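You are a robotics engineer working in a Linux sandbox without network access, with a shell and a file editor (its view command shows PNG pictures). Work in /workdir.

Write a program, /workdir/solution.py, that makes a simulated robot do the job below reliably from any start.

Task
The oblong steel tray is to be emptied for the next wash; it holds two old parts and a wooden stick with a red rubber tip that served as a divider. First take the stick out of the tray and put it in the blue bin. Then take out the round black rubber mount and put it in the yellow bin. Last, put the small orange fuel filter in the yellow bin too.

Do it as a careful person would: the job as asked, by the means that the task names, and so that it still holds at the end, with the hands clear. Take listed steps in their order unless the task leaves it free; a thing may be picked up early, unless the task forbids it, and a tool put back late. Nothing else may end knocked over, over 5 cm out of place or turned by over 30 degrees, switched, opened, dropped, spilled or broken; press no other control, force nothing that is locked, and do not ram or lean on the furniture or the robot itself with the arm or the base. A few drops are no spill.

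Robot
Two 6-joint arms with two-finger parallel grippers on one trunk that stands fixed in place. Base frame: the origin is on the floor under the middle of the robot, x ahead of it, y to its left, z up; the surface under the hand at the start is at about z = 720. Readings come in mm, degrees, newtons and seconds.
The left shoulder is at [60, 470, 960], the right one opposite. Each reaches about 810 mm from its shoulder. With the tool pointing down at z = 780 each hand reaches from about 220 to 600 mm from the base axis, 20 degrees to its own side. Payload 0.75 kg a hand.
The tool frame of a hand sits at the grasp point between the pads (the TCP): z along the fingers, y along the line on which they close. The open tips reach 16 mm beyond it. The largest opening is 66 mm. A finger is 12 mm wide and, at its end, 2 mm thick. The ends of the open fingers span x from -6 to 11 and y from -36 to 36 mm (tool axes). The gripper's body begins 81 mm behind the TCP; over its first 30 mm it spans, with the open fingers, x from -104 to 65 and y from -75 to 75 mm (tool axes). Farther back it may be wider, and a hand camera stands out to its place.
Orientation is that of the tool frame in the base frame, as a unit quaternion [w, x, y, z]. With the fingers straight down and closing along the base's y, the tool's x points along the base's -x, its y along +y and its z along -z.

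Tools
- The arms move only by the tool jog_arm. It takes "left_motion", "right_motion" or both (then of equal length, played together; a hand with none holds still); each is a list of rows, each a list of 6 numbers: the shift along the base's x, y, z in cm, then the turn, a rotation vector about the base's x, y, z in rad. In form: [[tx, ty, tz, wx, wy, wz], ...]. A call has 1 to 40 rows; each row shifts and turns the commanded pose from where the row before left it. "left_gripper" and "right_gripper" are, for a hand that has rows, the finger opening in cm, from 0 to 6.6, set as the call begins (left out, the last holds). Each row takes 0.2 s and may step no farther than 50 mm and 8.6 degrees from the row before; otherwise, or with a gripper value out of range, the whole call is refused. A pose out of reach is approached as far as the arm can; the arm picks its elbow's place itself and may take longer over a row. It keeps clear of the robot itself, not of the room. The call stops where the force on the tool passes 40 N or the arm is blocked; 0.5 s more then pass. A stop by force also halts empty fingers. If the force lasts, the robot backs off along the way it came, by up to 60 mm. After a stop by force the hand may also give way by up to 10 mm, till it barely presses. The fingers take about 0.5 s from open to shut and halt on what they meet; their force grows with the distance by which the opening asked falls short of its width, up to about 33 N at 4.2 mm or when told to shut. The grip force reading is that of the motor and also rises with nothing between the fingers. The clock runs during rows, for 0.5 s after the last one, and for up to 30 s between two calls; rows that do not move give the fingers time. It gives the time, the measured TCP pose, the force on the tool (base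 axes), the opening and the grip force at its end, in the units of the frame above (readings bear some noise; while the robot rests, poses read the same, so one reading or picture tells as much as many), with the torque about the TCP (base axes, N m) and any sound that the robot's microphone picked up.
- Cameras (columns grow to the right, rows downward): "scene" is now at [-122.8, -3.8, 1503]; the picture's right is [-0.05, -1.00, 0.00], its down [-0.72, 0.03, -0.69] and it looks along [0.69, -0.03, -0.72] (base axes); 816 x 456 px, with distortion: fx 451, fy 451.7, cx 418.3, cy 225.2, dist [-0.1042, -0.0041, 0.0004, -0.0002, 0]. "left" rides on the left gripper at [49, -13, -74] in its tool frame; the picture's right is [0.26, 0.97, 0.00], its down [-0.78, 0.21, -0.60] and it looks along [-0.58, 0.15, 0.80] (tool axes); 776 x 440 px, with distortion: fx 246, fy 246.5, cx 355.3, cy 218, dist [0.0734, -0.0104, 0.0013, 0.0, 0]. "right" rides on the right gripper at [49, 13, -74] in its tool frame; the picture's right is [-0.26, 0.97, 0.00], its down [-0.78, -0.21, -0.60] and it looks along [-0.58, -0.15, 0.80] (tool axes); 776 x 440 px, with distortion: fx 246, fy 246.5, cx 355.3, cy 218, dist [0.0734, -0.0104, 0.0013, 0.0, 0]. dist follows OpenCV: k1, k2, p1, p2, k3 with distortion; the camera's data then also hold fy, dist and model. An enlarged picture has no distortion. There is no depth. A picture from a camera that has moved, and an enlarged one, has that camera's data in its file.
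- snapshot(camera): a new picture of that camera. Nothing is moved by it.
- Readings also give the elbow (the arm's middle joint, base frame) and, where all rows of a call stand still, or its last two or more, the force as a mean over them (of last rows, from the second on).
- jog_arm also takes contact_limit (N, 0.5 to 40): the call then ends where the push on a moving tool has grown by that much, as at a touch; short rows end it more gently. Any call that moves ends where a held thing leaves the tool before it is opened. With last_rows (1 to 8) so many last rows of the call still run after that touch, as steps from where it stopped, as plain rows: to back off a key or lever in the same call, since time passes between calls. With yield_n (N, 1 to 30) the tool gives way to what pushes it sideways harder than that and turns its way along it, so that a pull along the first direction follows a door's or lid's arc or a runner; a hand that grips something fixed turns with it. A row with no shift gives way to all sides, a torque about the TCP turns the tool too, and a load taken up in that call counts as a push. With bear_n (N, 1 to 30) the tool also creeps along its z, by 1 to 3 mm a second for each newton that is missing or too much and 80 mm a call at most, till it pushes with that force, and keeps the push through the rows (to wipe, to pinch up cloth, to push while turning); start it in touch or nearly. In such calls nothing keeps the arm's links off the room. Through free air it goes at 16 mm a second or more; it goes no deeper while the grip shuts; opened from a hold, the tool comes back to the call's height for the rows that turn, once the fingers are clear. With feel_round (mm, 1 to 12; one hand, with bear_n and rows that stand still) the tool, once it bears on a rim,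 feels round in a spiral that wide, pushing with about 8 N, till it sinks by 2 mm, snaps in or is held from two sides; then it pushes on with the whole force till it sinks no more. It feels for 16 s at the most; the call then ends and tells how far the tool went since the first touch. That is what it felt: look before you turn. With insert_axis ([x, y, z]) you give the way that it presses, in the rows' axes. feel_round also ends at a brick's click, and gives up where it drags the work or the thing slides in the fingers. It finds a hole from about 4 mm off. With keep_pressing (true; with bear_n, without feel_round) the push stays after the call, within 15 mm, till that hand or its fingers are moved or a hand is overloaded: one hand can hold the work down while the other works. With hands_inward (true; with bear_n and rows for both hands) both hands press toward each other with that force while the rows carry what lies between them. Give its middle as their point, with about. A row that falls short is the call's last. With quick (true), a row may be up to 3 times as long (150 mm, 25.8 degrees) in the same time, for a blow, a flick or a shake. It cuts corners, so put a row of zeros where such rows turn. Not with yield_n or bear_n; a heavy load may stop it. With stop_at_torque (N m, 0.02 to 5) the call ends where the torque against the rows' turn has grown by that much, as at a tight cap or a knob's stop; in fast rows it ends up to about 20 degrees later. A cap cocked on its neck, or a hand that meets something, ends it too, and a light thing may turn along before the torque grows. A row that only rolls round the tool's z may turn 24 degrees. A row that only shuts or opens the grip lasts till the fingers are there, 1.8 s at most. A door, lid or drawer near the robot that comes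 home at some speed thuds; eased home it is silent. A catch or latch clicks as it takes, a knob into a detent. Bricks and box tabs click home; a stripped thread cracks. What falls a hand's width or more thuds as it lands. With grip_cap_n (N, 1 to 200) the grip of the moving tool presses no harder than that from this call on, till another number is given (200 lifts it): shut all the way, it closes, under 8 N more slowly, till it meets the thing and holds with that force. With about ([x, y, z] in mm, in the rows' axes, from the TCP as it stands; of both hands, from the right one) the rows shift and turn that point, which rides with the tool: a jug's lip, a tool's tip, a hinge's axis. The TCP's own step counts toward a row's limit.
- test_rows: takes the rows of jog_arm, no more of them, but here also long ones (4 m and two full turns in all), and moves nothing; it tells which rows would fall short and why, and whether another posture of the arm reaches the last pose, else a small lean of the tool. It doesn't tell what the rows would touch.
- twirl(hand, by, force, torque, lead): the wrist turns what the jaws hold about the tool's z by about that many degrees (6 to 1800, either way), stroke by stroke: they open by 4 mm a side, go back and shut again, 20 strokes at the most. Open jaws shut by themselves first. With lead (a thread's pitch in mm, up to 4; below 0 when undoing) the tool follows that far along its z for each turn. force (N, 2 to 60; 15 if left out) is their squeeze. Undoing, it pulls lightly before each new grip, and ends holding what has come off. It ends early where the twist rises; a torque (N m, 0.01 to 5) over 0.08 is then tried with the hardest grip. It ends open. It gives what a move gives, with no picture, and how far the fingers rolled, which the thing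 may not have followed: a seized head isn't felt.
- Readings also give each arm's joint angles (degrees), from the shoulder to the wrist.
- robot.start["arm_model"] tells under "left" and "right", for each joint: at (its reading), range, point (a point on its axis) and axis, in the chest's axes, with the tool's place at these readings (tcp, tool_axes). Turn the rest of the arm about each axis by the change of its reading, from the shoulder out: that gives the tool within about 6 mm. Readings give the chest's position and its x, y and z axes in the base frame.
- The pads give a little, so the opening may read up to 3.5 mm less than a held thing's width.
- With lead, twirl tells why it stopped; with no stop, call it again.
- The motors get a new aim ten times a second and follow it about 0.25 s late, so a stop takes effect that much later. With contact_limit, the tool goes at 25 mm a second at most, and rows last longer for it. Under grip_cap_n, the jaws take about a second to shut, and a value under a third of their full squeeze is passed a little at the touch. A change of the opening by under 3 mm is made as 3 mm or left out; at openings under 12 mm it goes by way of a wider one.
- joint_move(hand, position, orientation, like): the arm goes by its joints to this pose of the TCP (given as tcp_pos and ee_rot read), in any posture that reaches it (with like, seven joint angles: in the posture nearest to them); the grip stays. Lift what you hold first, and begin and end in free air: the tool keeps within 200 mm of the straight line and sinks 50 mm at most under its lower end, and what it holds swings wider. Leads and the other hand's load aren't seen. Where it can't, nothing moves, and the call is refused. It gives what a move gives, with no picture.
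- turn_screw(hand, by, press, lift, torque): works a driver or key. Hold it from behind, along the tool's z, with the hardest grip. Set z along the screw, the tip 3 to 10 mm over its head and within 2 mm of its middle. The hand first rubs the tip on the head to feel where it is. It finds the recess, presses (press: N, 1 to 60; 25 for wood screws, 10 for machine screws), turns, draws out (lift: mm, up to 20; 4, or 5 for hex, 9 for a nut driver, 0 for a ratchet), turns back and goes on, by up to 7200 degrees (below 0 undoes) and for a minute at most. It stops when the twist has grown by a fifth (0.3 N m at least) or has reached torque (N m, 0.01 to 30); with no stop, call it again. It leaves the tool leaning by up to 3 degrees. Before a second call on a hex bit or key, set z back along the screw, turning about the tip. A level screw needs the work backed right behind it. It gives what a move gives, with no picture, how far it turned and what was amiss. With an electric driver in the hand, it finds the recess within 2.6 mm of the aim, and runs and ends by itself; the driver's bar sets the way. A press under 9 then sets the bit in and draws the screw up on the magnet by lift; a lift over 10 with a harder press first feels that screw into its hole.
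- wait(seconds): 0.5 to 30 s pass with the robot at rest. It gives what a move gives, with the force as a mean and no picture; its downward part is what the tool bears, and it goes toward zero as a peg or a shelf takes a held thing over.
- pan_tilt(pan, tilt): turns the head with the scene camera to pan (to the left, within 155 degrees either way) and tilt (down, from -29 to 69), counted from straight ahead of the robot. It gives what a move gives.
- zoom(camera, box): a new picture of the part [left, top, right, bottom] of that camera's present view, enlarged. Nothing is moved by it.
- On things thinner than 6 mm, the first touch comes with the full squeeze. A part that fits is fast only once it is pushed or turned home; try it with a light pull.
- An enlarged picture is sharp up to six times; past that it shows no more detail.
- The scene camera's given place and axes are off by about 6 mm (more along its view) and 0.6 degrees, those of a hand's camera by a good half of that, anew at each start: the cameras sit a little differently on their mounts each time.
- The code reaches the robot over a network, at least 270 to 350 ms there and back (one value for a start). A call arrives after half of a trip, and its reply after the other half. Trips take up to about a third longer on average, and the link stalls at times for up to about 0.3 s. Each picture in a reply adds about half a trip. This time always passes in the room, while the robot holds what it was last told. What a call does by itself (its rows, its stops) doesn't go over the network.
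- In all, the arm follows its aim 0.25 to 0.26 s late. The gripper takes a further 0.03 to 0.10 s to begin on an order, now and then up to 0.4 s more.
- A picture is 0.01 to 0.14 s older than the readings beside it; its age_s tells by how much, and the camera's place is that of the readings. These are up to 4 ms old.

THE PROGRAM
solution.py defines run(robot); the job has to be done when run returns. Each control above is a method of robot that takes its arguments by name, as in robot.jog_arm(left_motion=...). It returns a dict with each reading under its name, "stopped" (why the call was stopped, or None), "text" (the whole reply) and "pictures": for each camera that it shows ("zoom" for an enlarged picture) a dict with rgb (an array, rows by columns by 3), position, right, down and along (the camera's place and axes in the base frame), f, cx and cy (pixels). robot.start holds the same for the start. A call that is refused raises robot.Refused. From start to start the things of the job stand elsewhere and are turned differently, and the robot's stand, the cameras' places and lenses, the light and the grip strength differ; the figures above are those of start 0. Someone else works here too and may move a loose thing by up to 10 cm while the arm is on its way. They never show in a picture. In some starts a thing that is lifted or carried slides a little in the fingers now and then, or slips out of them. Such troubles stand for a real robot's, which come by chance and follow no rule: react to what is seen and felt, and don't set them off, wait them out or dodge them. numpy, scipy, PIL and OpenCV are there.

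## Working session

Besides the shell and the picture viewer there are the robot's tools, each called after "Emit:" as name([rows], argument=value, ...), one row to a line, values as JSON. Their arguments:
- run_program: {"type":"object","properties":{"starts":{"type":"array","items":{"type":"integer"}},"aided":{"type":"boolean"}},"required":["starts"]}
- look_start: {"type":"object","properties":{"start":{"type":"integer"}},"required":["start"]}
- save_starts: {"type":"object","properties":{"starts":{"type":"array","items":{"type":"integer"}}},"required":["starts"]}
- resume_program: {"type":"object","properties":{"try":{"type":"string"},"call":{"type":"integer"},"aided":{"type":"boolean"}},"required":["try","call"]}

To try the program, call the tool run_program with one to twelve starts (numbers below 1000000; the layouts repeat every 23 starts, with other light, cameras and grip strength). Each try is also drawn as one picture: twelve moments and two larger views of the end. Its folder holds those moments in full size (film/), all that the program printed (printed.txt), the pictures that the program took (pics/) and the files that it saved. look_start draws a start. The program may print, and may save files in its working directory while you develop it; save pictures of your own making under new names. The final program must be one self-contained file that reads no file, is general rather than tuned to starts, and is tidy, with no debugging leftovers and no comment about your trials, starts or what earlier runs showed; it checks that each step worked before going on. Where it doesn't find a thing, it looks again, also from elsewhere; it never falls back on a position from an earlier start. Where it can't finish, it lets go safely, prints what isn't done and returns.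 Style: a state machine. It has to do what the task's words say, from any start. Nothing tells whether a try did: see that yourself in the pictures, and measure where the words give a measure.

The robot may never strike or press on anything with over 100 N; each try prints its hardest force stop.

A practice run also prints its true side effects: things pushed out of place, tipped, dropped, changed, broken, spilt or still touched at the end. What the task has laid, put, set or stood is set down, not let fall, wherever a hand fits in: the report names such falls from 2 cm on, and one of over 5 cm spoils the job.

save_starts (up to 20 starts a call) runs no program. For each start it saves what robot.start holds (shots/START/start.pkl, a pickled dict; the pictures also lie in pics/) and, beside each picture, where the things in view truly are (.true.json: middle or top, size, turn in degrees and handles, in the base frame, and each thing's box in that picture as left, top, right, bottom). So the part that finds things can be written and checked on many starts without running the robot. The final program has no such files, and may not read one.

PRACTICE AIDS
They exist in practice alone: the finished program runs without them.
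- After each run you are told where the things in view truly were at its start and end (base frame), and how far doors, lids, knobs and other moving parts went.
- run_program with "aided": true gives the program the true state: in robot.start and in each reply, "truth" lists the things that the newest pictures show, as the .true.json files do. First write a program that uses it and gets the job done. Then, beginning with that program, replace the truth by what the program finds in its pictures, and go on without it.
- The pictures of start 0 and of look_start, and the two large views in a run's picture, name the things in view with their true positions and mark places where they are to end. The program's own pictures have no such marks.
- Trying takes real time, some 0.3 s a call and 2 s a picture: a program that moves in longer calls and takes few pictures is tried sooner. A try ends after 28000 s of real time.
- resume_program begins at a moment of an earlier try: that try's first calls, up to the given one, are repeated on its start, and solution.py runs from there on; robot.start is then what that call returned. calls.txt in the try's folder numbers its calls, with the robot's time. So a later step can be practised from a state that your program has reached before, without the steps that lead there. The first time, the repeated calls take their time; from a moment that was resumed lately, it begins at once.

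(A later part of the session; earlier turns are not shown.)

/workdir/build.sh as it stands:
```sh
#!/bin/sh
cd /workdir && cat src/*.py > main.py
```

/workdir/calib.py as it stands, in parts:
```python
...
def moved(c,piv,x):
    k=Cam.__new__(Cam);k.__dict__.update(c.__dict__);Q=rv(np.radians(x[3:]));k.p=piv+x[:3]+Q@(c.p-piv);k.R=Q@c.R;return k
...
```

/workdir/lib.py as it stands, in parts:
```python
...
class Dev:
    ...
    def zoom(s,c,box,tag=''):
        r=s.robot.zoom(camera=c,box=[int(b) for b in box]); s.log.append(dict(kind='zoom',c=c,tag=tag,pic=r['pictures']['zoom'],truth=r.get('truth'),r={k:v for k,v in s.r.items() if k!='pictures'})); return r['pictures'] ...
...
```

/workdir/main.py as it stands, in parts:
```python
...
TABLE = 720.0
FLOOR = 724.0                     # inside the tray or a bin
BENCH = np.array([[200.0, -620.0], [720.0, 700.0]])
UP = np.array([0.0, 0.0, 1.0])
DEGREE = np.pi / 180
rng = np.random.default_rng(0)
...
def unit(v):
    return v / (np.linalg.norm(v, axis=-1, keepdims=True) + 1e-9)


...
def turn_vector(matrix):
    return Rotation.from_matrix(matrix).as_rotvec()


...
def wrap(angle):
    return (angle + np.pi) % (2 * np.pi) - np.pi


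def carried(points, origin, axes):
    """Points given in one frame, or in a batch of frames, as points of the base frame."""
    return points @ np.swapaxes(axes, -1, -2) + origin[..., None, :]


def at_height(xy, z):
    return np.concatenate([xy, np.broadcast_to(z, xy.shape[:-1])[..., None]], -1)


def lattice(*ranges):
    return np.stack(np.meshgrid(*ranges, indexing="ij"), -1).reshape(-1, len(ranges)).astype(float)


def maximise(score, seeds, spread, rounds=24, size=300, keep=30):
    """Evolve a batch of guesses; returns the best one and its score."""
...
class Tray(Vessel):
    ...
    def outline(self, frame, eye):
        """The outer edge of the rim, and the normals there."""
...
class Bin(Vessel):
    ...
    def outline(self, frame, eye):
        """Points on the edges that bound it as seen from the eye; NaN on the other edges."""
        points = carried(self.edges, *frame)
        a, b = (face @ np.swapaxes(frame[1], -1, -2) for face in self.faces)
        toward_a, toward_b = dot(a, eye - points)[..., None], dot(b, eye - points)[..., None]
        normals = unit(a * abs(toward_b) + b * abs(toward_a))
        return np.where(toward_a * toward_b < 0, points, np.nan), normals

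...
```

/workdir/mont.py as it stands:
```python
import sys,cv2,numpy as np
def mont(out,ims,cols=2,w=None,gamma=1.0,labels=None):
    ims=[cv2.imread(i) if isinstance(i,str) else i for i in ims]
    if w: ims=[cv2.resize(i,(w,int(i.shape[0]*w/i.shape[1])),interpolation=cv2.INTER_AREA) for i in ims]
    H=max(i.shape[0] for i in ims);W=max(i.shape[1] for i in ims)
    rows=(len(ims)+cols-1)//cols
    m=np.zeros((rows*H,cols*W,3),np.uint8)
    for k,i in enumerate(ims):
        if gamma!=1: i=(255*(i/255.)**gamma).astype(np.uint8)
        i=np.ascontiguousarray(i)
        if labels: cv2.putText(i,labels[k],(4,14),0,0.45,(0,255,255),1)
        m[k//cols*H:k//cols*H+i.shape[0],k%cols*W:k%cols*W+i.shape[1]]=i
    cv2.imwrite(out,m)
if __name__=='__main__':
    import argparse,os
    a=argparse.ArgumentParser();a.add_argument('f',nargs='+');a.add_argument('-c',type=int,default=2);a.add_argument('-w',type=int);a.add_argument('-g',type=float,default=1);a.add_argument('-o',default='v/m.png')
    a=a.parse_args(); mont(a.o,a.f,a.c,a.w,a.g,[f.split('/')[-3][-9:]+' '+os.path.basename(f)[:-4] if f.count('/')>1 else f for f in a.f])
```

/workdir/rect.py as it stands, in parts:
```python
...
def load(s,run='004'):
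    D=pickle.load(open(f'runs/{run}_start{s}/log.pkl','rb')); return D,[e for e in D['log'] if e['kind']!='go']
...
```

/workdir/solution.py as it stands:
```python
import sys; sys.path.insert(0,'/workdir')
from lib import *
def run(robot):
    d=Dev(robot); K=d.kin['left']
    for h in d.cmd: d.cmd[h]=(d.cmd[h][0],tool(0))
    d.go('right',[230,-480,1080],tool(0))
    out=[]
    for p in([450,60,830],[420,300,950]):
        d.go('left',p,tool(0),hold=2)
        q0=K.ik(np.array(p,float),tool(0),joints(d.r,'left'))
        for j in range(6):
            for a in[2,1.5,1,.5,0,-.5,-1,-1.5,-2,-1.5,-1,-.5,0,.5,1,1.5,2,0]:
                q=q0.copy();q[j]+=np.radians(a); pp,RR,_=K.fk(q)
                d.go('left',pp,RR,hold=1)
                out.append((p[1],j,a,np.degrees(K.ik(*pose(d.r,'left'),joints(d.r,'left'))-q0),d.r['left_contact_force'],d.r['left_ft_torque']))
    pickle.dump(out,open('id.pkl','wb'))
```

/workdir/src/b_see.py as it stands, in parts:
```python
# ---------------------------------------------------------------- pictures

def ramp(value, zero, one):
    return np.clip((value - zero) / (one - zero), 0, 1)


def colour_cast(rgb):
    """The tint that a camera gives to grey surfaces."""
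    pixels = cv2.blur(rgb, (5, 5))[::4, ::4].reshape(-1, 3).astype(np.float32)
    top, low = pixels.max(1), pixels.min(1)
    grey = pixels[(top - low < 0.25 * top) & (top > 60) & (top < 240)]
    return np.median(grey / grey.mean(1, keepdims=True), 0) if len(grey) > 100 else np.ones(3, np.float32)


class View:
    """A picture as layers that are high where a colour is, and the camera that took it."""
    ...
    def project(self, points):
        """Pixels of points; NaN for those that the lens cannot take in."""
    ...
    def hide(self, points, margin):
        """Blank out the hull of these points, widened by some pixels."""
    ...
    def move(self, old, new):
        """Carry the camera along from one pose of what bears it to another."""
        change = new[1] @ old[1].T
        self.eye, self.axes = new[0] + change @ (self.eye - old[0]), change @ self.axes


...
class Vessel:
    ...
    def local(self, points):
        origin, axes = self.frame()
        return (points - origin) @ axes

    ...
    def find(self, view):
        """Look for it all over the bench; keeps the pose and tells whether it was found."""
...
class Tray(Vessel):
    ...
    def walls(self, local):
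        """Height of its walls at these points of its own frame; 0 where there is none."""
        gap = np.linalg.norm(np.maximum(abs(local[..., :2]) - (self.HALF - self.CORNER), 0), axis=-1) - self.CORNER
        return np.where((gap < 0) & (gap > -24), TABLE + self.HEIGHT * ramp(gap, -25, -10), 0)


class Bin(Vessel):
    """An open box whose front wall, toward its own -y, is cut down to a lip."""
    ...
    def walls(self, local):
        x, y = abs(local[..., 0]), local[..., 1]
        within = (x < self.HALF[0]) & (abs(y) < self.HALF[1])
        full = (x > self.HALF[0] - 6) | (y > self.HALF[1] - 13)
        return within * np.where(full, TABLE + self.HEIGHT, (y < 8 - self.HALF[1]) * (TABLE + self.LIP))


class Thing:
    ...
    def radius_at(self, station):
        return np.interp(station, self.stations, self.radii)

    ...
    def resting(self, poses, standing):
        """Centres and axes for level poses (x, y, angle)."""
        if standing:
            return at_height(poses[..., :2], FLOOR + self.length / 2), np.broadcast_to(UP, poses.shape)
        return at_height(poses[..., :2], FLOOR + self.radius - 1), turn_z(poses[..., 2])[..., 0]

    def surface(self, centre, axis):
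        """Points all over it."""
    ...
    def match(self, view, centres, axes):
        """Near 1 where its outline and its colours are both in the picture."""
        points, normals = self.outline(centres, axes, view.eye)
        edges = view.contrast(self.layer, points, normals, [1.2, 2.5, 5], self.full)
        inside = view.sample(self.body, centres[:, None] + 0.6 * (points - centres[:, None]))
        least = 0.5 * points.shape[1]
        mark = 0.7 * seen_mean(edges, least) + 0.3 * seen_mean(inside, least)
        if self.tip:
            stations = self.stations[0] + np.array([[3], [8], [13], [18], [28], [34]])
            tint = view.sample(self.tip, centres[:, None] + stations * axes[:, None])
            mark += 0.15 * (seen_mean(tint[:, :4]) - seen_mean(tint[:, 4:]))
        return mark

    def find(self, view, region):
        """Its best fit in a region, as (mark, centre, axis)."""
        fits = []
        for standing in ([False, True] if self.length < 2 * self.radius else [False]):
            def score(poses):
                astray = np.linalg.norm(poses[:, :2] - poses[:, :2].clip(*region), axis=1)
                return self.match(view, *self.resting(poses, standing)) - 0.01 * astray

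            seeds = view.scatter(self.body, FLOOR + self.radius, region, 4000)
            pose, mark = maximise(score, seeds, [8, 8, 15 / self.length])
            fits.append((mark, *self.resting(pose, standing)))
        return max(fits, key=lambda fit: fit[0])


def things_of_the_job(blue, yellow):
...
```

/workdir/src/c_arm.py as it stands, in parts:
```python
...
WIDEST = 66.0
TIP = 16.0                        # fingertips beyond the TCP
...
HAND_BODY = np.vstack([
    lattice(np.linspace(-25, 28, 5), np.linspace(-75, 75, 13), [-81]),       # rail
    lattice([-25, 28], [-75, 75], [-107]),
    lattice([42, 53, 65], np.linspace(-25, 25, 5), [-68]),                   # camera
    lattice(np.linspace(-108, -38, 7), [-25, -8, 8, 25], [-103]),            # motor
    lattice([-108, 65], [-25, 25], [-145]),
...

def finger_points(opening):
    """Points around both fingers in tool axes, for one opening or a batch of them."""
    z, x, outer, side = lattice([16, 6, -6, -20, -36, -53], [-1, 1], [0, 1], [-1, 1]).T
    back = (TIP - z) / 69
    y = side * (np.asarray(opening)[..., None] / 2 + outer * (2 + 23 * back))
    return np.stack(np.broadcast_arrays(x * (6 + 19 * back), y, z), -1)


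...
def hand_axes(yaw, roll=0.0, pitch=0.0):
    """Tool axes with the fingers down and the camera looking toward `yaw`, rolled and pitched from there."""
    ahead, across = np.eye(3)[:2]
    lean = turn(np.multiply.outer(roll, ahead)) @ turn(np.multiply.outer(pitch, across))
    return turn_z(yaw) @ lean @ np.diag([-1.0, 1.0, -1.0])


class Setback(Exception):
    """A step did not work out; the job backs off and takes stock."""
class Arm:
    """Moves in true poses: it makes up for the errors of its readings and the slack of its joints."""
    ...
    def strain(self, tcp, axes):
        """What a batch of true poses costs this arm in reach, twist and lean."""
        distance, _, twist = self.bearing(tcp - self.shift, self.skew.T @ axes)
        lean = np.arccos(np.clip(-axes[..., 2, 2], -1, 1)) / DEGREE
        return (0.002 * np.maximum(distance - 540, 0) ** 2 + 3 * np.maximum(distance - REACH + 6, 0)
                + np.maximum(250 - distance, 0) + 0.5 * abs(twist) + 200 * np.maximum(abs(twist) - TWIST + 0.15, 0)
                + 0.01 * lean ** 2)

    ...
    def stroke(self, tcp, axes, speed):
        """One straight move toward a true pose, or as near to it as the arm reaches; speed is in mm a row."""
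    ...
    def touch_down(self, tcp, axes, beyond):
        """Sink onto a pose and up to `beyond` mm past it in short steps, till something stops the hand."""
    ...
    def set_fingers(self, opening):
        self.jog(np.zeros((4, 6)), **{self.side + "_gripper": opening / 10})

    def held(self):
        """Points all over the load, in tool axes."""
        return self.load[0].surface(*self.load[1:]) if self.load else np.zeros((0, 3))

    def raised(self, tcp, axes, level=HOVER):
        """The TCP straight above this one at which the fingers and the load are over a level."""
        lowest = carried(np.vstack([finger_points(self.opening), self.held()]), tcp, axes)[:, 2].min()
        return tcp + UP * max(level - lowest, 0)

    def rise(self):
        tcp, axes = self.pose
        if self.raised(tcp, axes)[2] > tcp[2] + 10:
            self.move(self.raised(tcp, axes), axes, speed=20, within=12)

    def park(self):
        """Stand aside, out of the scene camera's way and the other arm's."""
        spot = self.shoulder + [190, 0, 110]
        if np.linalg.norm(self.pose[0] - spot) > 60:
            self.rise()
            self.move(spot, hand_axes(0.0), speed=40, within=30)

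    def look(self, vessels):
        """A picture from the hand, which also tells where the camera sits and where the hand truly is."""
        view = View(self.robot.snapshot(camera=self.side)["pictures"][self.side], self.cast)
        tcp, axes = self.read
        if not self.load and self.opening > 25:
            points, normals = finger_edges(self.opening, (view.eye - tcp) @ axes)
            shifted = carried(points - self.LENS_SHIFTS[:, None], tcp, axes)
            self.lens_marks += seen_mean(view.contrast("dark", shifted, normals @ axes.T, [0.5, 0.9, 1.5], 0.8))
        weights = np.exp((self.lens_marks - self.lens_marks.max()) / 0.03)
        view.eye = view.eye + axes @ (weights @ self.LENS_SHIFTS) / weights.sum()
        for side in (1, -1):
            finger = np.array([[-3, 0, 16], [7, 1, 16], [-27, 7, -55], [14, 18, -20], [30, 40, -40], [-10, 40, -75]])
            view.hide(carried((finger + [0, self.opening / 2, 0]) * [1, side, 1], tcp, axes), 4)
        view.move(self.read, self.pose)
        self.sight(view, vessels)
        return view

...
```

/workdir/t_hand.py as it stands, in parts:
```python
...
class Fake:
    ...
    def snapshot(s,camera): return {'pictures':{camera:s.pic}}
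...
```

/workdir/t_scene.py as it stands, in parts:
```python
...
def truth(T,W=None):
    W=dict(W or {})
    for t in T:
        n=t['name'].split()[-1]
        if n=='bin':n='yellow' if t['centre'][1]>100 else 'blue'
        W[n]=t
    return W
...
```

View /workdir/v/m.png

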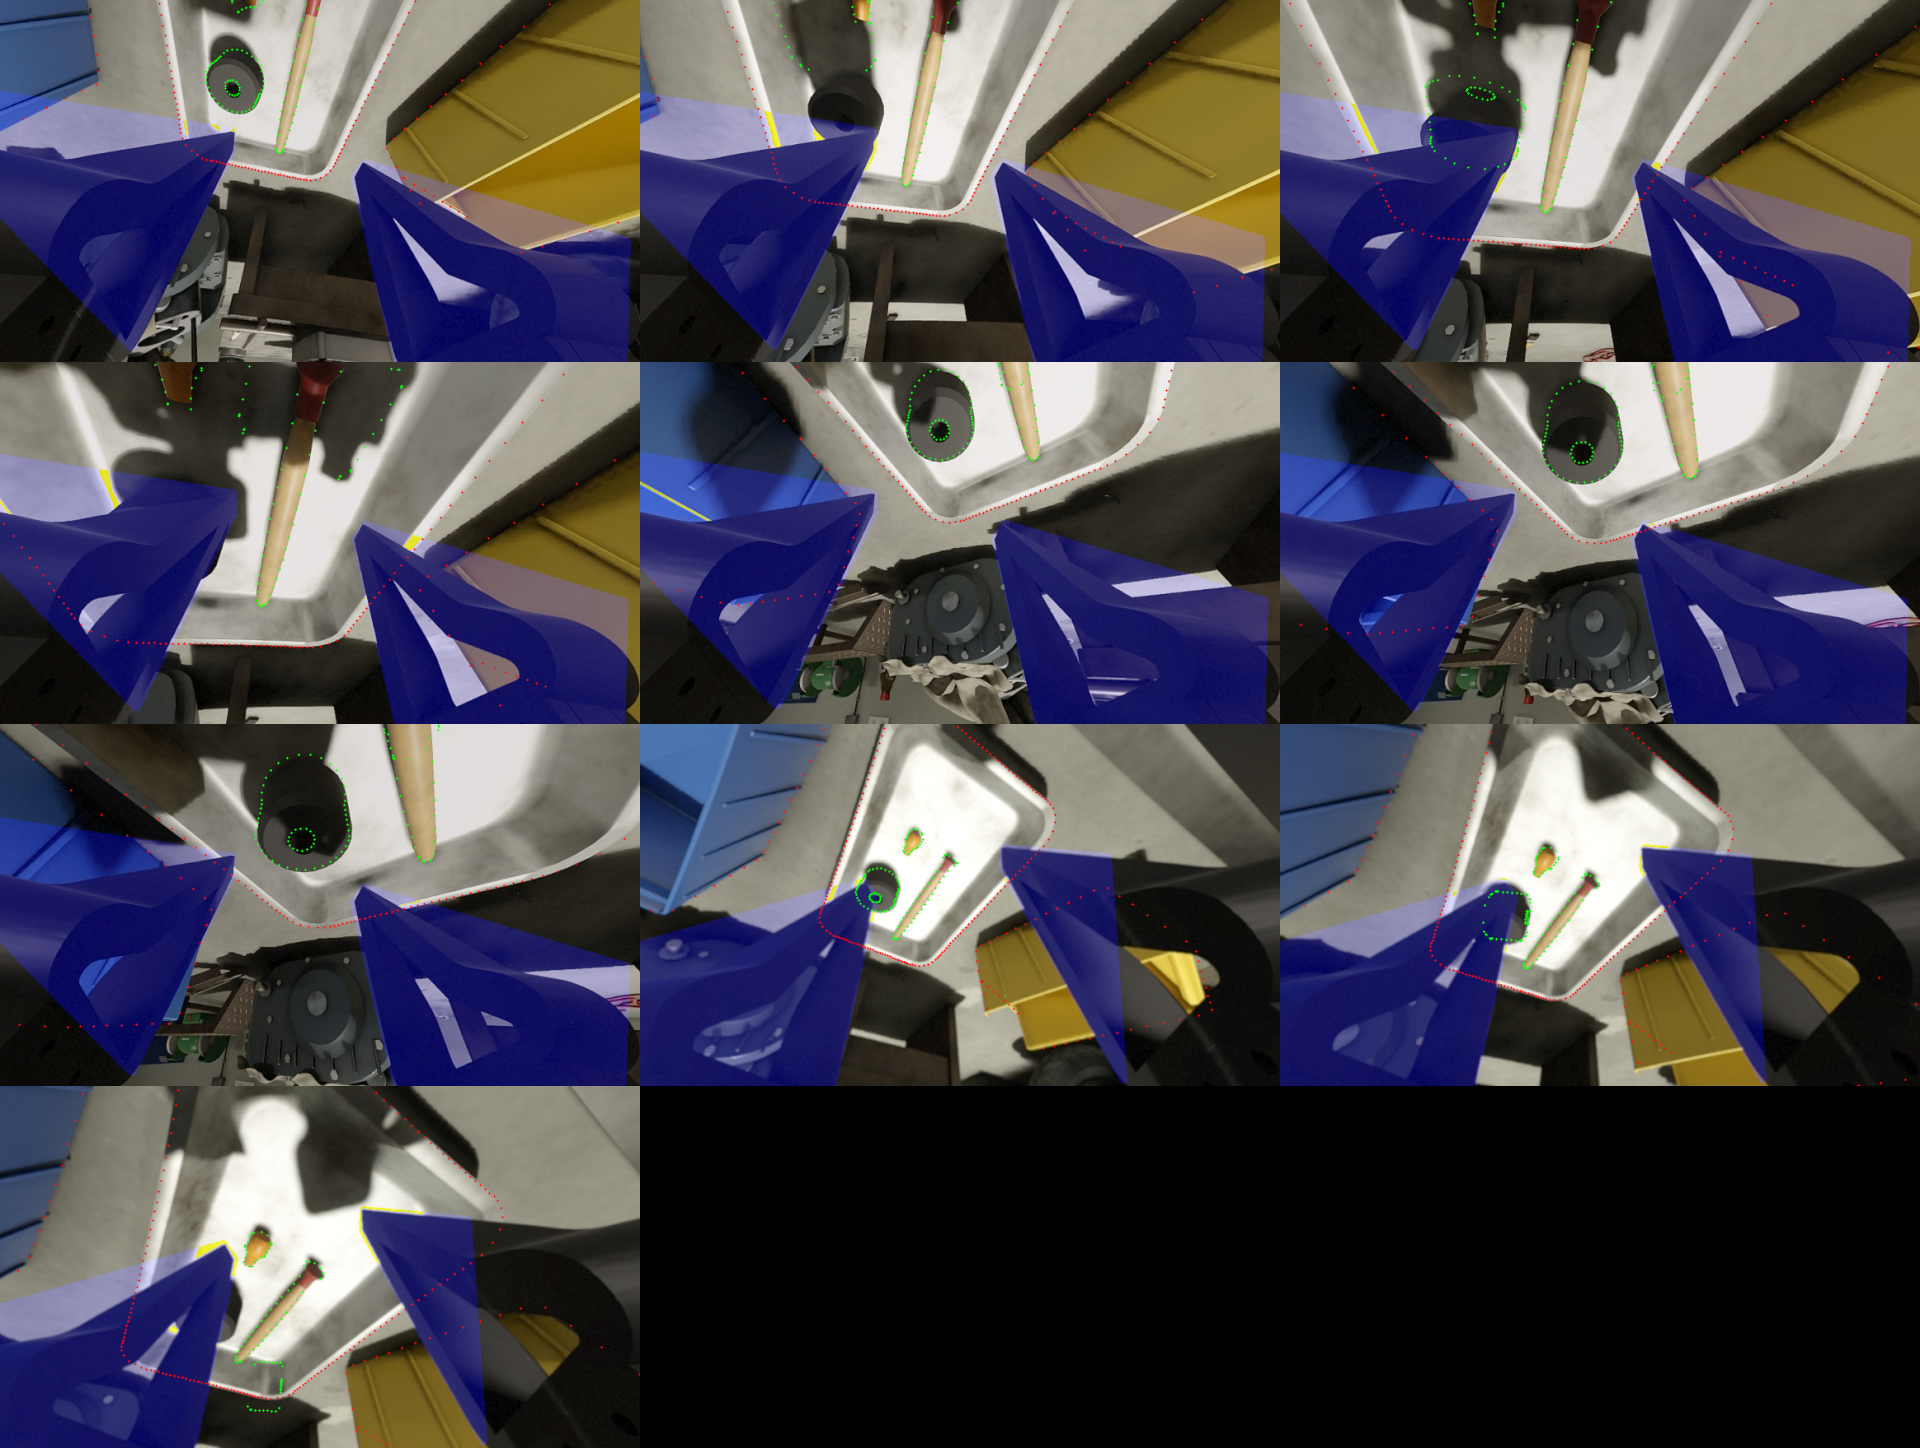

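```bash
cd /workdir && python3 - <<'E'
p='/workdir/src/b_see.py'; s=open(p).read()
s=s.replace('''        least = 0.5 * points.shape[1]
''','''        least = (0.6 if self.tip else 0.9) * points.shape[1]
''')
s=s.replace('''        for standing in ([False, True] if self.length < 2 * self.radius else [False]):
''','''        squat = self.length < 2 * self.radius
        for standing in {False, squat}:
''').replace('''            fits.append((mark, *self.resting(pose, standing)))''','''            fits.append((mark - 0.08 * (standing != squat), *self.resting(pose, standing)))''')
open(p,'w').write(s)
p='/workdir/src/c_arm.py'; s=open(p).read()
s=s.replace('''            finger = np.array([[-3, 0, 16], [7, 1, 16], [-27, 7, -55], [14, 18, -20], [30, 40, -40], [-10, 40, -75]])
            view.hide(carried((finger + [0, self.opening / 2, 0]) * [1, side, 1], tcp, axes), 4)
''','''            for part in FINGER_PARTS:
                view.hide(carried((part + [0, self.opening / 2, 0]) * [1, side, 1], tcp, axes), 4)
''')
s=s.replace('''def finger_points(opening):''','''FINGER_PARTS = [                  # convex parts of the finger on the tool's +y side, shut
    np.array([[-3, 0, 16], [7, 0.5, 16], [15, 16, -22], [-25, 7, -48], [-33, 9, -72], [0, 16, -50]]),
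    lattice(np.linspace(-30, 15, 10), np.linspace(14, 70, 15), np.linspace(-80, -26, 14)),
]


def finger_points(opening):''').replace('''])


FINGER_PARTS''','''])
FINGER_PARTS''')
open(p,'w').write(s)
E
cat > src/d_plan.py <<'E'
# ---------------------------------------------------------------- planning

class Relief:
    """Heights of the walls and things on the bench, each map widened by one of several margins."""

    CELL, ORIGIN, SHAPE = 2.0, np.array([0.0, -850.0]), (475, 850)
    MARGINS, WEIGHTS = (2, 4, 8, 12, 18, 24), (60, 10, 6, 3, 1.5, 0.7)

    def __init__(self, vessels, things):
        cells = at_height(lattice(*map(np.arange, self.SHAPE)) * self.CELL + self.ORIGIN, 0)
        heights = np.max([vessel.walls(vessel.local(cells)) for vessel in vessels], 0)
        heights = heights.reshape(self.SHAPE).astype(np.float32)
        for thing in things:
            points = thing.surface(thing.centre, thing.axis)
            hull = cv2.convexHull(np.column_stack(self.cell(points)[::-1]).astype(np.int32))
            heights = np.maximum(heights, cv2.fillConvexPoly(np.zeros_like(heights), hull, float(points[:, 2].max())))
        discs = [cv2.getStructuringElement(cv2.MORPH_ELLIPSE, (2 * int(margin / self.CELL) + 1,) * 2)
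                 for margin in self.MARGINS]
        self.maps = np.stack([cv2.dilate(heights, disc) for disc in discs], -1)

    def cell(self, points):
        index = np.rint((points[..., :2] - self.ORIGIN) / self.CELL).astype(int).clip(0, np.subtract(self.SHAPE, 1))
        return index[..., 0], index[..., 1]

    def cost(self, points):
        """What it costs to lower each of a batch of point sets into place from straight above."""
        depth = (self.maps[self.cell(points)] - points[..., 2:].astype(np.float32)).max(-2)
        scraping = ramp(depth, -7, 7) ** 2 + 0.004 * np.maximum(depth, 0)
        return scraping @ self.WEIGHTS + 0.1 * np.maximum(points[..., 0].max(-1) - BENCH[1, 0] + 70, 0)


def cheapest(cost, low, high):
    """The settings between these bounds that cost least, and that cost."""
    low, high = np.array(low, float), np.array(high, float)
    best, mark = maximise(lambda x: -cost(x.clip(low, high)), rng.uniform(low, high, (5000, len(low))),
                          (high - low) / 5, rounds=24, size=500, keep=50)
    return best.clip(low, high), -mark


def hand_cost(arm, relief, tcp, axes, opening):
    fingers, body = carried(finger_points(opening), tcp, axes), carried(HAND_BODY, tcp, axes)
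    return arm.strain(tcp, axes) + relief.cost(np.concatenate([fingers, body], -2))


class Pick:
    """A way to grip a thing. Settings: yaw, roll, pitch, station along its axis, spare opening."""

    def __init__(self, arm, thing, relief):
        self.arm, self.thing = arm, thing
        self.settings, self.cost = cheapest(
            lambda x: self.rate(arm, thing, relief, x, thing.centre, thing.axis), *self.bounds(thing))

    @staticmethod
    def bounds(thing):
        return [-3.5, -0.25, -0.6, thing.grips[0], 10], [3.5, 0.25, 0.6, thing.grips[1], 26]

    @staticmethod
    def shape(thing, settings, centre, axis):
        """TCP, tool axes, opening, and how far the tips reach past the thing's middle."""
        yaw, roll, pitch, station, spare = settings.T
        if not thing.standing:
            heading = np.arctan2(axis[..., 1], axis[..., 0])
            yaw = heading + np.pi * np.rint((yaw - heading) / np.pi)
        axes = hand_axes(yaw, roll, pitch)
        opening = np.minimum(2 * thing.radius_at(station) + spare, WIDEST)
        corner = 6 * abs(axes[..., 2, 0]) + (opening / 2 + 2) * abs(axes[..., 2, 1])
        depth = np.minimum((centre[..., 2] - FLOOR - corner) / -axes[..., 2, 2], 11)
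        return centre + station[..., None] * axis + (depth - TIP)[..., None] * axes[..., 2], axes, opening, depth

    @classmethod
    def rate(cls, arm, thing, relief, settings, centre, axis):
        tcp, axes, opening, depth = cls.shape(thing, settings, centre, axis)
        _, roll, _, station, spare = settings.T
        cost = hand_cost(arm, relief, tcp, axes, opening) + 0.15 * (26 - spare) + 3 * np.maximum(6.5 - depth, 0)
        cost += (0.3 if thing.standing else 0.02) * (roll / DEGREE) ** 2
        if thing.tip:
            # The hand cannot follow a long thing into a bin: held off its middle, one end can dip to the floor.
            cost += 0.2 * abs(abs(station) - 45)
        return cost

    @property
    def grip(self):
        return self.shape(self.thing, self.settings, self.thing.centre, self.thing.axis)

    def holds_good(self, relief):
        return self.rate(self.arm, self.thing, relief, self.settings, self.thing.centre, self.thing.axis) < self.cost + 6


class Place:
    """A way to set the load down in a vessel, if need be where `taker` can pick it up.

    Settings: x and y of the load and yaw of the hand, all in the vessel's frame, roll, pitch.
    """

    def __init__(self, arm, vessel, relief, taker=None):
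        self.arm, self.vessel, self.taker = arm, vessel, taker
        thing, centre, axis = arm.load
        self.opening = min(arm.opening + 16, WIDEST)
        room = vessel.HALF - 20
        low, high = [*-room, -3.5, -0.25, -0.6], [*room, 3.5, 0.25, 0.6]
        if taker:
            low, high = np.hstack([[low, high], Pick.bounds(thing)])

        def rate(settings):
            tcp, axes = self.shape(settings)
            middle, direction = tcp + axes @ centre, axes @ axis
            heading = np.arctan2(direction[:, 1], direction[:, 0])
            rest = thing.resting(np.c_[middle[:, :2], heading], thing.standing)
            fall = np.maximum(middle[:, 2] - rest[0][:, 2], 0)
            cost = hand_cost(arm, relief, tcp, axes, self.opening) + relief.cost(carried(arm.held(), tcp, axes))
            cost += 0.3 * fall + np.maximum(fall - 15, 0) + 0.01 * np.linalg.norm(settings[:, :2], axis=1)
            if thing.standing:
                cost += 0.03 * (np.arccos(abs(direction[:, 2]).clip(0, 1)) / DEGREE) ** 2
            return cost + (Pick.rate(taker, thing, relief, settings[:, 5:], *rest) if taker else 0)

        self.settings, self.cost = cheapest(rate, low, high)

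    def shape(self, settings):
        """The pose at which the load or a fingertip just meets the floor."""
        origin, frame = self.vessel.frame()
        axes = frame @ hand_axes(*settings.T[2:5])
        points = np.vstack([self.arm.held(), finger_points(self.opening)])
        spot = origin + at_height(settings[..., :2], 0) @ frame.T - axes @ self.arm.load[1]
        return at_height(spot[..., :2], FLOOR - (axes[..., 2, :] @ points.T).min(-1)), axes

    @property
    def pose(self):
        return self.shape(self.settings)


E
cat > src/e_job.py <<'E'
# ---------------------------------------------------------------- the job

HEAD_POSES = [(3, 55), (25, 50), (-20, 50), (3, 40), (3, 67)]
SURE = 0.75                       # mark from which a thing counts as found


class Job:
    """A state machine: each state is a method that returns the next state, or None at the end."""

    def __init__(self, robot):
        self.robot = robot
        self.arms = [Arm(robot, "left"), Arm(robot, "right")]
        self.tray, self.bins = Tray(), [Bin("blue"), Bin("yellow")]
        self.vessels = [self.tray, *self.bins]
        self.things = things_of_the_job(*self.bins)
        self.to_do = list(self.things)
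        self.cast = colour_cast(robot.start["pictures"]["scene"]["rgb"])
        self.arm = self.taker = self.pick = self.place = None
        self.tries = 0

    def run(self):
        self.robot.pan_tilt(pan=HEAD_POSES[0][0], tilt=HEAD_POSES[0][1])
        state = self.survey
        while state:
            try:
                state = state()
            except Setback as setback:
                print(f"{state.__name__}: {setback}")
                state = self.recover

    @property
    def thing(self):
        return self.to_do[0]

    def relief(self):
        return Relief(self.vessels, [t for t in self.things if t is not self.thing and t.centre is not None])

    # ---- looking

    def scene(self):
        return View(self.robot.snapshot(camera="scene")["pictures"]["scene"], self.cast)

    def close_up(self, view, region):
        """An enlarged scene picture of a region of the bench; None if that is out of view."""
        pixels = view.project(lattice(*region.T, [TABLE, TABLE + 60]))
        size = view.rgb.shape[1::-1]
        low, high = np.nanmin(pixels, 0).clip(0, size), np.nanmax(pixels, 0).clip(0, size)
        if not (high - low > 20).all():
            return None
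        return View(self.robot.zoom(camera="scene", box=[int(v) for v in (*low, *high)])["pictures"]["zoom"], self.cast)

    def watch(self, vessels):
        """Find these vessels with the scene camera, turning the head for those it does not show."""
        for head in [None] + HEAD_POSES[1:] + HEAD_POSES[:1]:
            if head:
                self.robot.pan_tilt(pan=head[0], tilt=head[1])
            view = self.scene()
            vessels = [vessel for vessel in vessels if not vessel.find(view)]
            if not vessels:
                return view
        raise Setback(f"the {vessels[0].name} is not to be seen")

    def spot(self, thing, view, region, sure=SURE):
        thing.mark, centre, axis = thing.find(view, region)
        if thing.mark > sure:
            thing.centre, thing.axis = centre, axis
        return thing.mark > sure

    # ---- states

    def survey(self):
        """With the arms aside, find the vessels and what is still in the tray."""
        for arm in self.arms:
            arm.park()
        view = self.watch(self.vessels)
        region = extent(self.tray)
        close = self.close_up(view, region)
        for thing in self.to_do:
            if not (close and self.spot(thing, close, region)):
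                thing.centre = None
        if not self.to_do:
            return self.finish
        return self.search if self.thing.centre is None else self.choose

    def search(self):
        raise Setback("not found")

    def choose(self):
        """Use the arm on the bin's side; where it cannot get at the thing, the other one brings it nearer."""
        near, far = sorted(self.arms, key=lambda arm: np.linalg.norm(arm.shoulder[:2] - self.thing.target.pose[:2]))
        relief = self.relief()
        direct, other = Pick(near, self.thing, relief), Pick(far, self.thing, relief)
        self.pick, self.taker = (direct, None) if direct.cost < other.cost + 25 else (other, near)
        self.arm = self.pick.arm
        return self.approach

    def approach(self):
        """Hover over the thing till a look from the hand bears out the planned grip."""
        arm, thing = self.arm, self.thing
        for _ in range(4):
            tcp, axes, opening, _ = self.pick.grip
            hover = arm.raised(tcp + 25 * axes[:, 0] - 130 * axes[:, 2], axes)
            arm.move(hover, axes, speed=40, within=15)
            if abs(arm.opening - opening) > 3:
                arm.set_fingers(opening)
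            if not self.spot(thing, arm.look(self.vessels), around(thing.centre, 110)):
                raise Setback(f"the hand does not see the {thing.name}")
            relief = self.relief()
            if self.pick.holds_good(relief):
                if np.linalg.norm(self.pick.grip[0] - tcp) < 25:
                    return self.align
            else:
                self.pick = Pick(arm, thing, relief)
        raise Setback(f"no grip on the {thing.name} holds good")

    def align(self):
        """Come down to just over the thing, correcting by the hand camera."""
        arm, thing = self.arm, self.thing
        top = thing.surface(thing.centre, thing.axis)[:, 2].max()
        for gap in (50, 14, 14, 14, 14):
            tcp, axes, _, _ = self.pick.grip
            arm.move(arm.raised(tcp, axes, top + gap), axes, speed=15, within=3)
            if not self.spot(thing, arm.look(self.vessels), around(thing.centre, 110)):
                raise Setback(f"the hand has lost sight of the {thing.name}")
            if np.linalg.norm(self.pick.grip[0] - tcp) > 15 or not self.pick.holds_good(self.relief()):
                arm.rise()
                return self.choose
            tcp, axes, _, _ = self.pick.grip
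            miss = (tcp - arm.pose[0]) * [1, 1, 0]
            if gap < 20 and abs(miss @ axes[:, 1]) < 2.5 and np.linalg.norm(miss) < 7:
                break
        return self.grasp

    def grasp(self):
        arm, thing = self.arm, self.thing
        tcp, axes, _, depth = self.pick.grip
        arm.stroke(tcp + UP * 6, axes, 8)
        arm.touch_down(tcp, axes, 6 if depth < 11 else 0)
        if arm.pose[0][2] > tcp[2] + 10:
            raise Setback(f"the fingers do not get down around the {thing.name}")
        arm.set_fingers(0)
        if abs(arm.opening - 2 * thing.radius_at(self.pick.settings[3]) + 1.5) > 5:
            raise Setback(f"the fingers have shut to {arm.opening:.0f} mm, not on the {thing.name}")
        tcp, axes = arm.pose
        arm.load = thing, (thing.centre - tcp) @ axes * [1, 0, 1], unit(thing.axis @ axes * [1, 0, 1])
        return self.carry

    def carry(self):
        """Bring the load over its place, which is planned anew if the vessel has been moved."""
        arm = self.arm
        vessel = self.tray if self.taker else self.thing.target
        arm.rise()
        self.watch([vessel])
        for _ in range(4):
            self.check_load()
            self.place, was = Place(arm, vessel, self.relief(), self.taker), vessel.pose
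            tcp, axes = self.place.pose
            arm.move(arm.raised(tcp, axes), axes, speed=25, within=10)
            self.watch([vessel])
            if not has_moved(vessel, was):
                return self.lower
        raise Setback(f"the {vessel.name} does not stay put")

    def check_load(self):
        if self.arm.opening < 5:
            raise Setback(f"the {self.thing.name} has slipped out")

    def lower(self):
        arm, vessel = self.arm, self.place.vessel
        for height in (80, 14):
            self.check_load()
            arm.look(self.vessels)
            tcp, axes = self.place.pose
            arm.move(np.r_[tcp[:2], arm.pose[0][2]], axes, speed=15, within=5)
            arm.move(tcp + UP * height, axes, speed=12, within=5)
        arm.touch_down(tcp, axes, 8)
        self.check_load()
        if arm.pose[0][2] > tcp[2] + 15:
            raise Setback(f"the {self.thing.name} does not get down into the {vessel.name}")
        return self.release

    def release(self):
        arm, thing = self.arm, self.thing
        tcp, axes = arm.pose
        direction = axes @ arm.load[2]
        pose = np.r_[(tcp + axes @ arm.load[1])[:2], np.arctan2(direction[1], direction[0])]
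        thing.centre, thing.axis = thing.resting(pose, thing.standing)
        arm.load = None
        arm.set_fingers(self.place.opening)
        arm.move(tcp + UP * 45, axes, speed=10, within=10)
        arm.rise()
        return self.survey if self.taker else self.verify

    def verify(self):
        arm, thing = self.arm, self.thing
        arm.set_fingers(WIDEST)
        self.spot(thing, arm.look(self.vessels), extent(thing.target))
        self.to_do.pop(0)
        return self.survey

    def recover(self):
        self.tries += 1
        if self.tries > 4:
            return None
        self.arm.load = None
        self.arm.set_fingers(WIDEST)
        self.arm.rise()
        return self.survey

    def finish(self):
        print("done")


def around(point, distance):
    return point[:2] + np.array([[-distance], [distance]])


def extent(vessel):
    corners = carried(lattice([-1, 1], [-1, 1], [0]) * [*vessel.HALF, 0], *vessel.frame())[:, :2]
    return np.array([corners.min(0), corners.max(0)])


def has_moved(vessel, pose):
    change = vessel.pose - pose
    return np.linalg.norm(change[:2]) > 10 or abs(wrap(2 * change[2])) / 2 > 5 * DEGREE


def run(robot):
    Job(robot).run()
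E
./build.sh
cat > t_plan.py <<'E'
from t_scene import *
class Fake:
    def __init__(s,start): s.start=start
def show(p,R): 
    return f"p {p.round().astype(int)} yaw {np.degrees(np.arctan2(-R[1,0],-R[0,0])):.0f}"
for s in range(12):
    d=pickle.load(open(f'shots/{s}/start.pkl','rb')); W=truth(json.load(open(f'shots/{s}/pics/000_scene.true.json'))['things'])
    J=M.Job(Fake(d))
    for v,k in zip(J.vessels,('tray','blue','yellow')): v.pose=np.r_[W[k]['centre'][:2],np.radians(W[k]['yaw'])]
    for t,o,st in zip(J.things,((47,24),(51,-39),(-33,-31)),(0,1,0)): t.centre,t.axis=t.resting(np.r_[J.tray.pose[:2]+o,0.],st)
    t0=time.time(); print(s,J.tray.pose[:2])
    while J.to_do:
        J.choose(); a=J.arm; t=J.thing; p,R,w,dep=J.pick.grip; x=J.pick.settings
        a.load=t,(t.centre-p)@R*[1,0,1],M.unit(t.axis@R*[1,0,1]); a.opening=2*t.radius_at(x[3])-1.5
        P=M.Place(a,J.tray if J.taker else t.target,J.relief(),J.taker); q,Q=P.pose; y=P.settings
        mid=q+Q@a.load[1]; dr=Q@a.load[2]
        if s in(0,1,2,7,8,9): print(f"  {t.name[-5:]} {a.side[0]} c{J.pick.cost:.0f} {show(p,R)} rp {np.degrees(x[1:3]).astype(int)} s{x[3]:.0f} w{w:.0f} d{dep:.0f} -> c{P.cost:.0f} {show(q,Q)} loc {y[:2].astype(int)} {np.degrees(y[2:5]).astype(int)} z{mid[2]:.0f}")
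        else: print(f"  {t.name[-5:]} {a.side[0]} c{J.pick.cost:.0f} -> c{P.cost:.0f} z{mid[2]:.0f}",end='' if len(J.to_do)>1 else '\n')
        t.centre,t.axis=t.resting(np.r_[mid[:2],np.arctan2(dr[1],dr[0])],t.standing); a.load=None
        if not J.taker: J.to_do.pop(0)
        if time.time()-t0>60:break
print(time.time()-t0)
E
python3 t_plan.py
```

```text
0 [420.  60.]
  stick r c22 p [413  82 744] yaw 175 rp [-11  21] s-50 w23 d5 -> c9 p [ 317 -176  773] yaw 73 loc [-16  -4] [73  0  7] z750
  mount l c4 p [471  22 749] yaw -74 rp [  0 -14] s0 w66 d11 -> c4 p [488 384 751] yaw -19 loc [ 23 -15] [ 0  0 -8] z746
  ilter l c1 p [380  29 740] yaw 0 rp [-1  0] s-7 w44 d8 -> c8 p [454 434 742] yaw 142 loc [-32  24] [-200   -2  -13] z735
1 [470. 110.]
  stick l c1 p [472 134 741] yaw 0 rp [-1 -1] s-45 w39 d9 -> c19 p [387  97 753] yaw 28 loc [ -6 -44] [118  -4   6] z740
  stick r c10 p [380  92 742] yaw 27 rp [  3 -20] s-49 w39 d7 -> c9 p [ 323 -111  772] yaw 28 loc [-14  -1] [104   0  -5] z750
  mount l c4 p [521  72 749] yaw -74 rp [  0 -14] s0 w66 d11 -> c6 p [567 399 749] yaw 2 loc [-23 -37] [177   0 -12] z745
  ilter l c3 p [432  79 741] yaw -0 rp [-1  0] s-5 w45 d8 -> c5 p [529 348 742] yaw -157 loc [25 11] [17 -1 -6] z734
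2 [470.  60.]
  stick l c1 p [471  84 741] yaw 0 rp [-2 -4] s-45 w39 d8 -> c10 p [381  28 755] yaw 43 loc [  2 -56] [133  -3   3] z741
  stick r c3 p [380  26 741] yaw 43 rp [ 0 -8] s-45 w39 d9 -> c13 p [ 401 -182  772] yaw 22 loc [11 -8] [-66   0   7] z752
  mount l c8 p [520  23 749] yaw -64 rp [  0 -21] s0 w66 d11 -> c9 p [520 327 752] yaw -86 loc [-22  -6] [179   0 -12] z747
  ilter l c2 p [430  30 742] yaw 0 rp [-3 -5] s-6 w43 d7 -> c6 p [564 378 743] yaw 84 loc [ 33 -55] [-10   0  -6] z733
3 [420.  60.]
  stick r c21 -> c9 z750  mount l c4 -> c5 z747  ilter l c1 -> c6 z734
4 [420.  60.]
  stick r c21 -> c9 z749  mount l c4 -> c5 z746  ilter l c1 -> c8 z735
5 [470.  60.]
  stick l c1 -> c10 z734  stick r c4 -> c12 z752  mount l c8 -> c10 z748  ilter l c2 -> c7 z734
6 [420.  60.]
  stick r c21 -> c9 z750  mount l c4 -> c6 z746  ilter l c1 -> c6 z734
7 [470.  60.]
  stick l c1 p [471  84 741] yaw 0 rp [-2 -4] s-45 w39 d8 -> c10 p [387  38 753] yaw 34 loc [ -2 -45] [123  -1   2] z739
  stick r c4 p [381  34 742] yaw 33 rp [  2 -12] s-50 w39 d8 -> c9 p [ 544 -223  770] yaw -122 loc [-13  -1] [105   0   1] z749
  mount l c8 p [520  23 749] yaw -64 rp [  0 -21] s0 w66 d11 -> c9 p [355 254 753] yaw -70 loc [-21  10] [-178    0  -11] z748
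  ilter l c2 p [429  30 742] yaw 0 rp [-3 -5] s-7 w43 d7 -> c4 p [417 278 743] yaw -65 loc [-26 -57] [185   0  -6] z733
8 [420.  10.]
  stick r c6 p [420  33 743] yaw -1 rp [  4 -13] s-45 w40 d7 -> c8 p [ 353 -223  770] yaw -3 loc [-9 -1] [102   0   0] z750
  mount l c8 p [470 -27 749] yaw -64 rp [  0 -21] s0 w66 d11 -> c10 p [460 302 753] yaw 71 loc [ 21 -20] [  1   0 -11] z748
  ilter l c3 p [379 -20 742] yaw 0 rp [-3 -6] s-7 w43 d7 -> c7 p [476 248 743] yaw -99 loc [-32 -55] [-169   -1   -6] z733
9 [470. 110.]
  stick l c1 p [472 134 741] yaw 0 rp [-1 -1] s-45 w39 d9 -> c16 p [385  82 749] yaw 42 loc [ -1 -51] [132  -4   4] z738
  stick r c8 p [382  78 742] yaw 42 rp [  1 -18] s-47 w37 d7 -> c9 p [ 480 -292  772] yaw 76 loc [14 -1] [73  0 -3] z751
  mount l c4 p [521  72 749] yaw -74 rp [  0 -14] s0 w66 d11 -> c6 p [451 306 752] yaw -90 loc [-23 -10] [184   0  -7] z747
  ilter l c1 p [433  79 740] yaw -0 rp [0 0] s-4 w45 d8 -> c6 p [499 352 741] yaw 76 loc [ 31 -55] [-9  0 -8] z735
10 [420.  60.]
  stick r c21 -> c9 z750  mount l c4 -> c5 z747  ilter l c1 -> c6 z734
11 [420.  60.]
  stick r c21 -> c8 z750  mount l c4 -> c6 z745  ilter l c1 -> c6 z734
2.8815865516662598
```

```bash
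cd /workdir && sed -i 's/direct.cost < other.cost + 25/direct.cost < other.cost + 12/' src/e_job.py && ./build.sh && cat > harness.py <<'E'
import sys, os, time, pickle, traceback
sys.path.insert(0, '/workdir')
import numpy as np, cv2
import main as M
np.set_printoptions(precision=1, suppress=True, linewidth=200)
class Rec:
    def __init__(s, robot): s.__dict__.update(robot=robot, start=robot.start, Refused=robot.Refused, t=0., truth={}, n=0, calls=[])
    def __getattr__(s, name):
        f = getattr(s.robot, name)
        def g(**k):
            r = f(**k); s.n += 1; s.t = r.get('time_s', s.t)
            s.calls.append((name, k, {a: b for a, b in r.items() if a != 'pictures'}))
            if r.get('stopped') or 'short by' in r['text'] or 'sound' in r['text'].lower(): say('   !!', name, r.get('stopped'), [l for l in r['text'].split('\n') if 'short' in l or 'sound' in l.lower() or 'heard' in l])
            for t in r.get('truth') or []:
                n = t['name'].split()[-1]
                if n == 'bin': n = 'yellow' if t['centre'][1] > 100 else 'blue'
                if n in ('stick', 'mount', 'filter', 'tray', 'yellow', 'blue'):
                    o = s.truth.get(n)
                    if o and np.linalg.norm(np.subtract(o['centre'], t['centre'])) > 2.5: say('     truth', n, t['centre'], 'yaw', t['yaw'], 'tilt', t['tilt'])
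                    if not o or np.linalg.norm(np.subtract(o['centre'], t['centre'])) > 2.5: s.truth[n] = t
            return r
        return g
def say(*a): print(f'{R.t:6.1f} #{R.n}', *a, file=LOG, flush=True)
def dots(im, v, P, col):
    for u in v.project(P.reshape(-1, 3)):
        if np.isfinite(u[0]) and abs(u).max() < 3000: cv2.circle(im, tuple(np.round(u).astype(int)), 1, col, -1)
def ang(Rm):
    return f"yaw {np.degrees(np.arctan2(-Rm[1,0],-Rm[0,0])):.0f} lean {np.degrees(np.arccos(min(1,-Rm[2,2]))):.0f}"
def after(cls, name, fn):
    old = getattr(cls, name)
    def new(self, *a, **k):
        r = old(self, *a, **k); fn(self, r, *a, **k); return r
    new.__name__ = name; setattr(cls, name, new)
def run(robot, tweak=None):
    global R, LOG
    R = Rec(robot); LOG = open('log.txt', 'w'); os.makedirs('ov', exist_ok=True); cur = {'state': '', 'views': [], 'seq': []}
    def canvas(v, tag=''):
        if not hasattr(v, 'im'):
            v.im = v.rgb[..., ::-1].copy(); v.tag = f"{R.n:03d}_{cur['state']}_{tag}"; cur['views'].append(v)
            m = np.isnan(v.layers['light']).astype(np.uint8); cv2.drawContours(v.im, cv2.findContours(m, cv2.RETR_LIST, cv2.CHAIN_APPROX_NONE)[0], -1, (255, 128, 0), 1)
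        return v.im
    def flush():
        for v in cur['views']: cv2.imwrite(f'ov/{v.tag}.jpg', v.im)
        cur['views'].clear()
    def vfind(b, ok, v):
        im = canvas(v, 'scene')
        if ok: dots(im, v, b.outline(b.frame(), v.eye)[0], (0, 0, 255))
        say('   find', b.name, ok, '%.2f' % b.mark, None if b.pose is None else np.r_[b.pose[:2], np.degrees(M.wrap(b.pose[2]))])
    def tfind(t, r, v, *a, **k):
        dots(canvas(v, 'zoom'), v, t.outline(r[1][None], r[2][None], v.eye)[0], (0, 255, 0)); say('   spot', t.name, '%.2f' % r[0], r[1], r[2])
    def look(a, v, V):
        im = canvas(v, a.side)
        for b in V: dots(im, v, b.outline(b.frame(), v.eye)[0], (0, 0, 255))
        if a.load: dots(im, v, M.carried(a.held(), *a.pose), (255, 0, 255))
        say('   look', a.side, 'mark %.0f' % a.mark, 'shift', a.shift, 'skew', np.degrees(M.turn_vector(a.skew)), 'lens', a.LENS_SHIFTS[a.lens_marks.argmax()])
    def stroke(a, e, p, Rm, *x): say('    >', a.side[0], p.round().astype(int), 'err', a.pose[0] - p, 'rot %.1f' % np.degrees(np.linalg.norm(M.turn_vector(a.pose[1] @ Rm.T))), ang(Rm), 'w %.1f' % a.opening)
    after(M.Vessel, 'find', vfind); after(M.Thing, 'find', tfind); after(M.Arm, 'look', look); after(M.Arm, 'stroke', stroke)
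    after(M.Arm, 'set_fingers', lambda a, r, w: say('    fingers', a.side[0], '%.0f -> %.1f' % (w, a.opening), a.pose[0]))
    after(M.Pick, '__init__', lambda p, r, *a: say('   pick', p.arm.side, p.thing.name, 'cost %.1f' % p.cost, p.grip[0], np.degrees(p.settings[:3]), p.settings[3:], 'depth %.1f' % p.grip[3]))
    after(M.Place, '__init__', lambda p, r, *a: say('   place', p.arm.side, p.vessel.name, 'cost %.1f' % p.cost, p.pose[0], p.settings[:2], np.degrees(p.settings[2:5])))
    for name, f in list(vars(M.Job).items()):
        if callable(f) and name in ('survey', 'search', 'choose', 'approach', 'align', 'grasp', 'lift', 'carry', 'lower', 'release', 'verify', 'recover', 'finish', 'give_up', 'scout'):
            def mk(f, name):
                def g(self):
                    cur['state'] = name; say(name.upper(), self.to_do[0].name if self.to_do else ''); cur['seq'].append(name)
                    try: return f(self)
                    except M.Setback as e: say('   SETBACK', e); raise
                    finally: flush()
                g.__name__ = name; return g
            setattr(M.Job, name, mk(f, name))
    if tweak: tweak(M, R, say)
    try: M.run(R)
    except Exception: say(traceback.format_exc()); print(traceback.format_exc()[-500:])
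    print('t=%.0f calls=%d picks=%d' % (R.t, R.n, cur['seq'].count('grasp')))
    pickle.dump(R.calls, open('calls.pkl', 'wb'))
E
cat > dev.py <<'E'
import sys
sys.path.insert(0, '/workdir')
for m in ('main', 'harness'): sys.modules.pop(m, None)
from harness import run
E
cp dev.py solution.py
```

```text
(no output)
```

Emit:
run_program(starts=[8,1], aided=true)

```text
start 8: the program ran to its end; ended at 275 s after 122 calls; force stops 1, the hardest at 40 N; side effects: none; picture: runs/007_start8/film.png
truly, at the start (base frame, mm): lapping stick middle [467.0, 34.0, 733.0], turned -90.0 degrees; parts bin middle [396.0, -235.0, 782.0], turned -105.0 degrees; rubber engine mount middle [471.0, -29.0, 744.0], turned -90.0 degrees; parts bin middle [433.0, 290.0, 782.0], turned 70.0 degrees; orange fuel filter middle [387.0, -21.0, 733.0], turned -90.0 degrees; steel wash tray middle [420.0, 10.0, 741.0], turned -90.0 degrees
truly, at the end (base frame, mm): lapping stick middle [396.0, -224.0, 733.0], turned -91.0 degrees; parts bin middle [396.0, -235.0, 783.0], turned -105.0 degrees; rubber engine mount middle [434.0, 271.0, 751.0], turned 161.0 degrees; parts bin middle [435.0, 289.0, 783.0], turned 71.0 degrees; orange fuel filter middle [396.0, -20.0, 733.0], turned -94.0 degrees; steel wash tray middle [421.0, 12.0, 741.0], turned -89.0 degrees; T-handle scraper middle [782.0, 49.0, 914.0], turned 177.0 degrees; split pin middle [677.0, 105.0, 721.0], turned -152.0 degrees; cream-handled pick middle [785.0, 23.0, 913.0], turned -6.0 degrees; narrow oily rag middle [767.0, -154.0, 901.0], its own corners [[691.0, -165.0, 887.0], [762.0, -231.0, 896.0], [837.0, -147.0, 921.0], [763.0, -81.0, 916.0]], 76% lying open
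carry: the left arm was stopped (stopped in row 4 (left hand): the force on the tool passed its limit at 40 N (the readings are from after the stop); the commanded pose is now the measured one)
approach: the hand does not see the fuel filter
approach: the hand does not see the fuel filter
approach: the hand does not see the fuel filter
approach: the hand does not see the fuel filter
t=274 calls=122 picks=3

start 1: the program ran to its end; ended at 400 s after 179 calls; force stops 1, the hardest at 40 N; side effects: none; picture: runs/007_start1/film.png
truly, at the start (base frame, mm): lapping stick middle [517.0, 134.0, 733.0], turned -90.0 degrees; parts bin middle [371.0, -102.0, 782.0], turned -77.0 degrees; rubber engine mount middle [521.0, 71.0, 744.0], turned -90.0 degrees; parts bin middle [548.0, 360.0, 782.0], turned -175.0 degrees; orange fuel filter middle [437.0, 79.0, 733.0], turned -90.0 degrees; steel wash tray middle [470.0, 110.0, 741.0], turned -90.0 degrees
truly, at the end (base frame, mm): lapping stick middle [365.0, -106.0, 733.0], turned 95.0 degrees; parts bin middle [371.0, -102.0, 783.0], turned -76.0 degrees; rubber engine mount middle [574.0, 370.0, 744.0], turned -21.0 degrees; parts bin middle [550.0, 362.0, 782.0], turned -175.0 degrees; orange fuel filter middle [520.0, 348.0, 734.0], turned 98.0 degrees
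carry: the right arm was stopped (stopped in row 2 (right hand): the force on the tool passed its limit at 40 N (the readings are from after the stop); the commanded pose is now the measured one)
done
t=397 calls=179 picks=5
```

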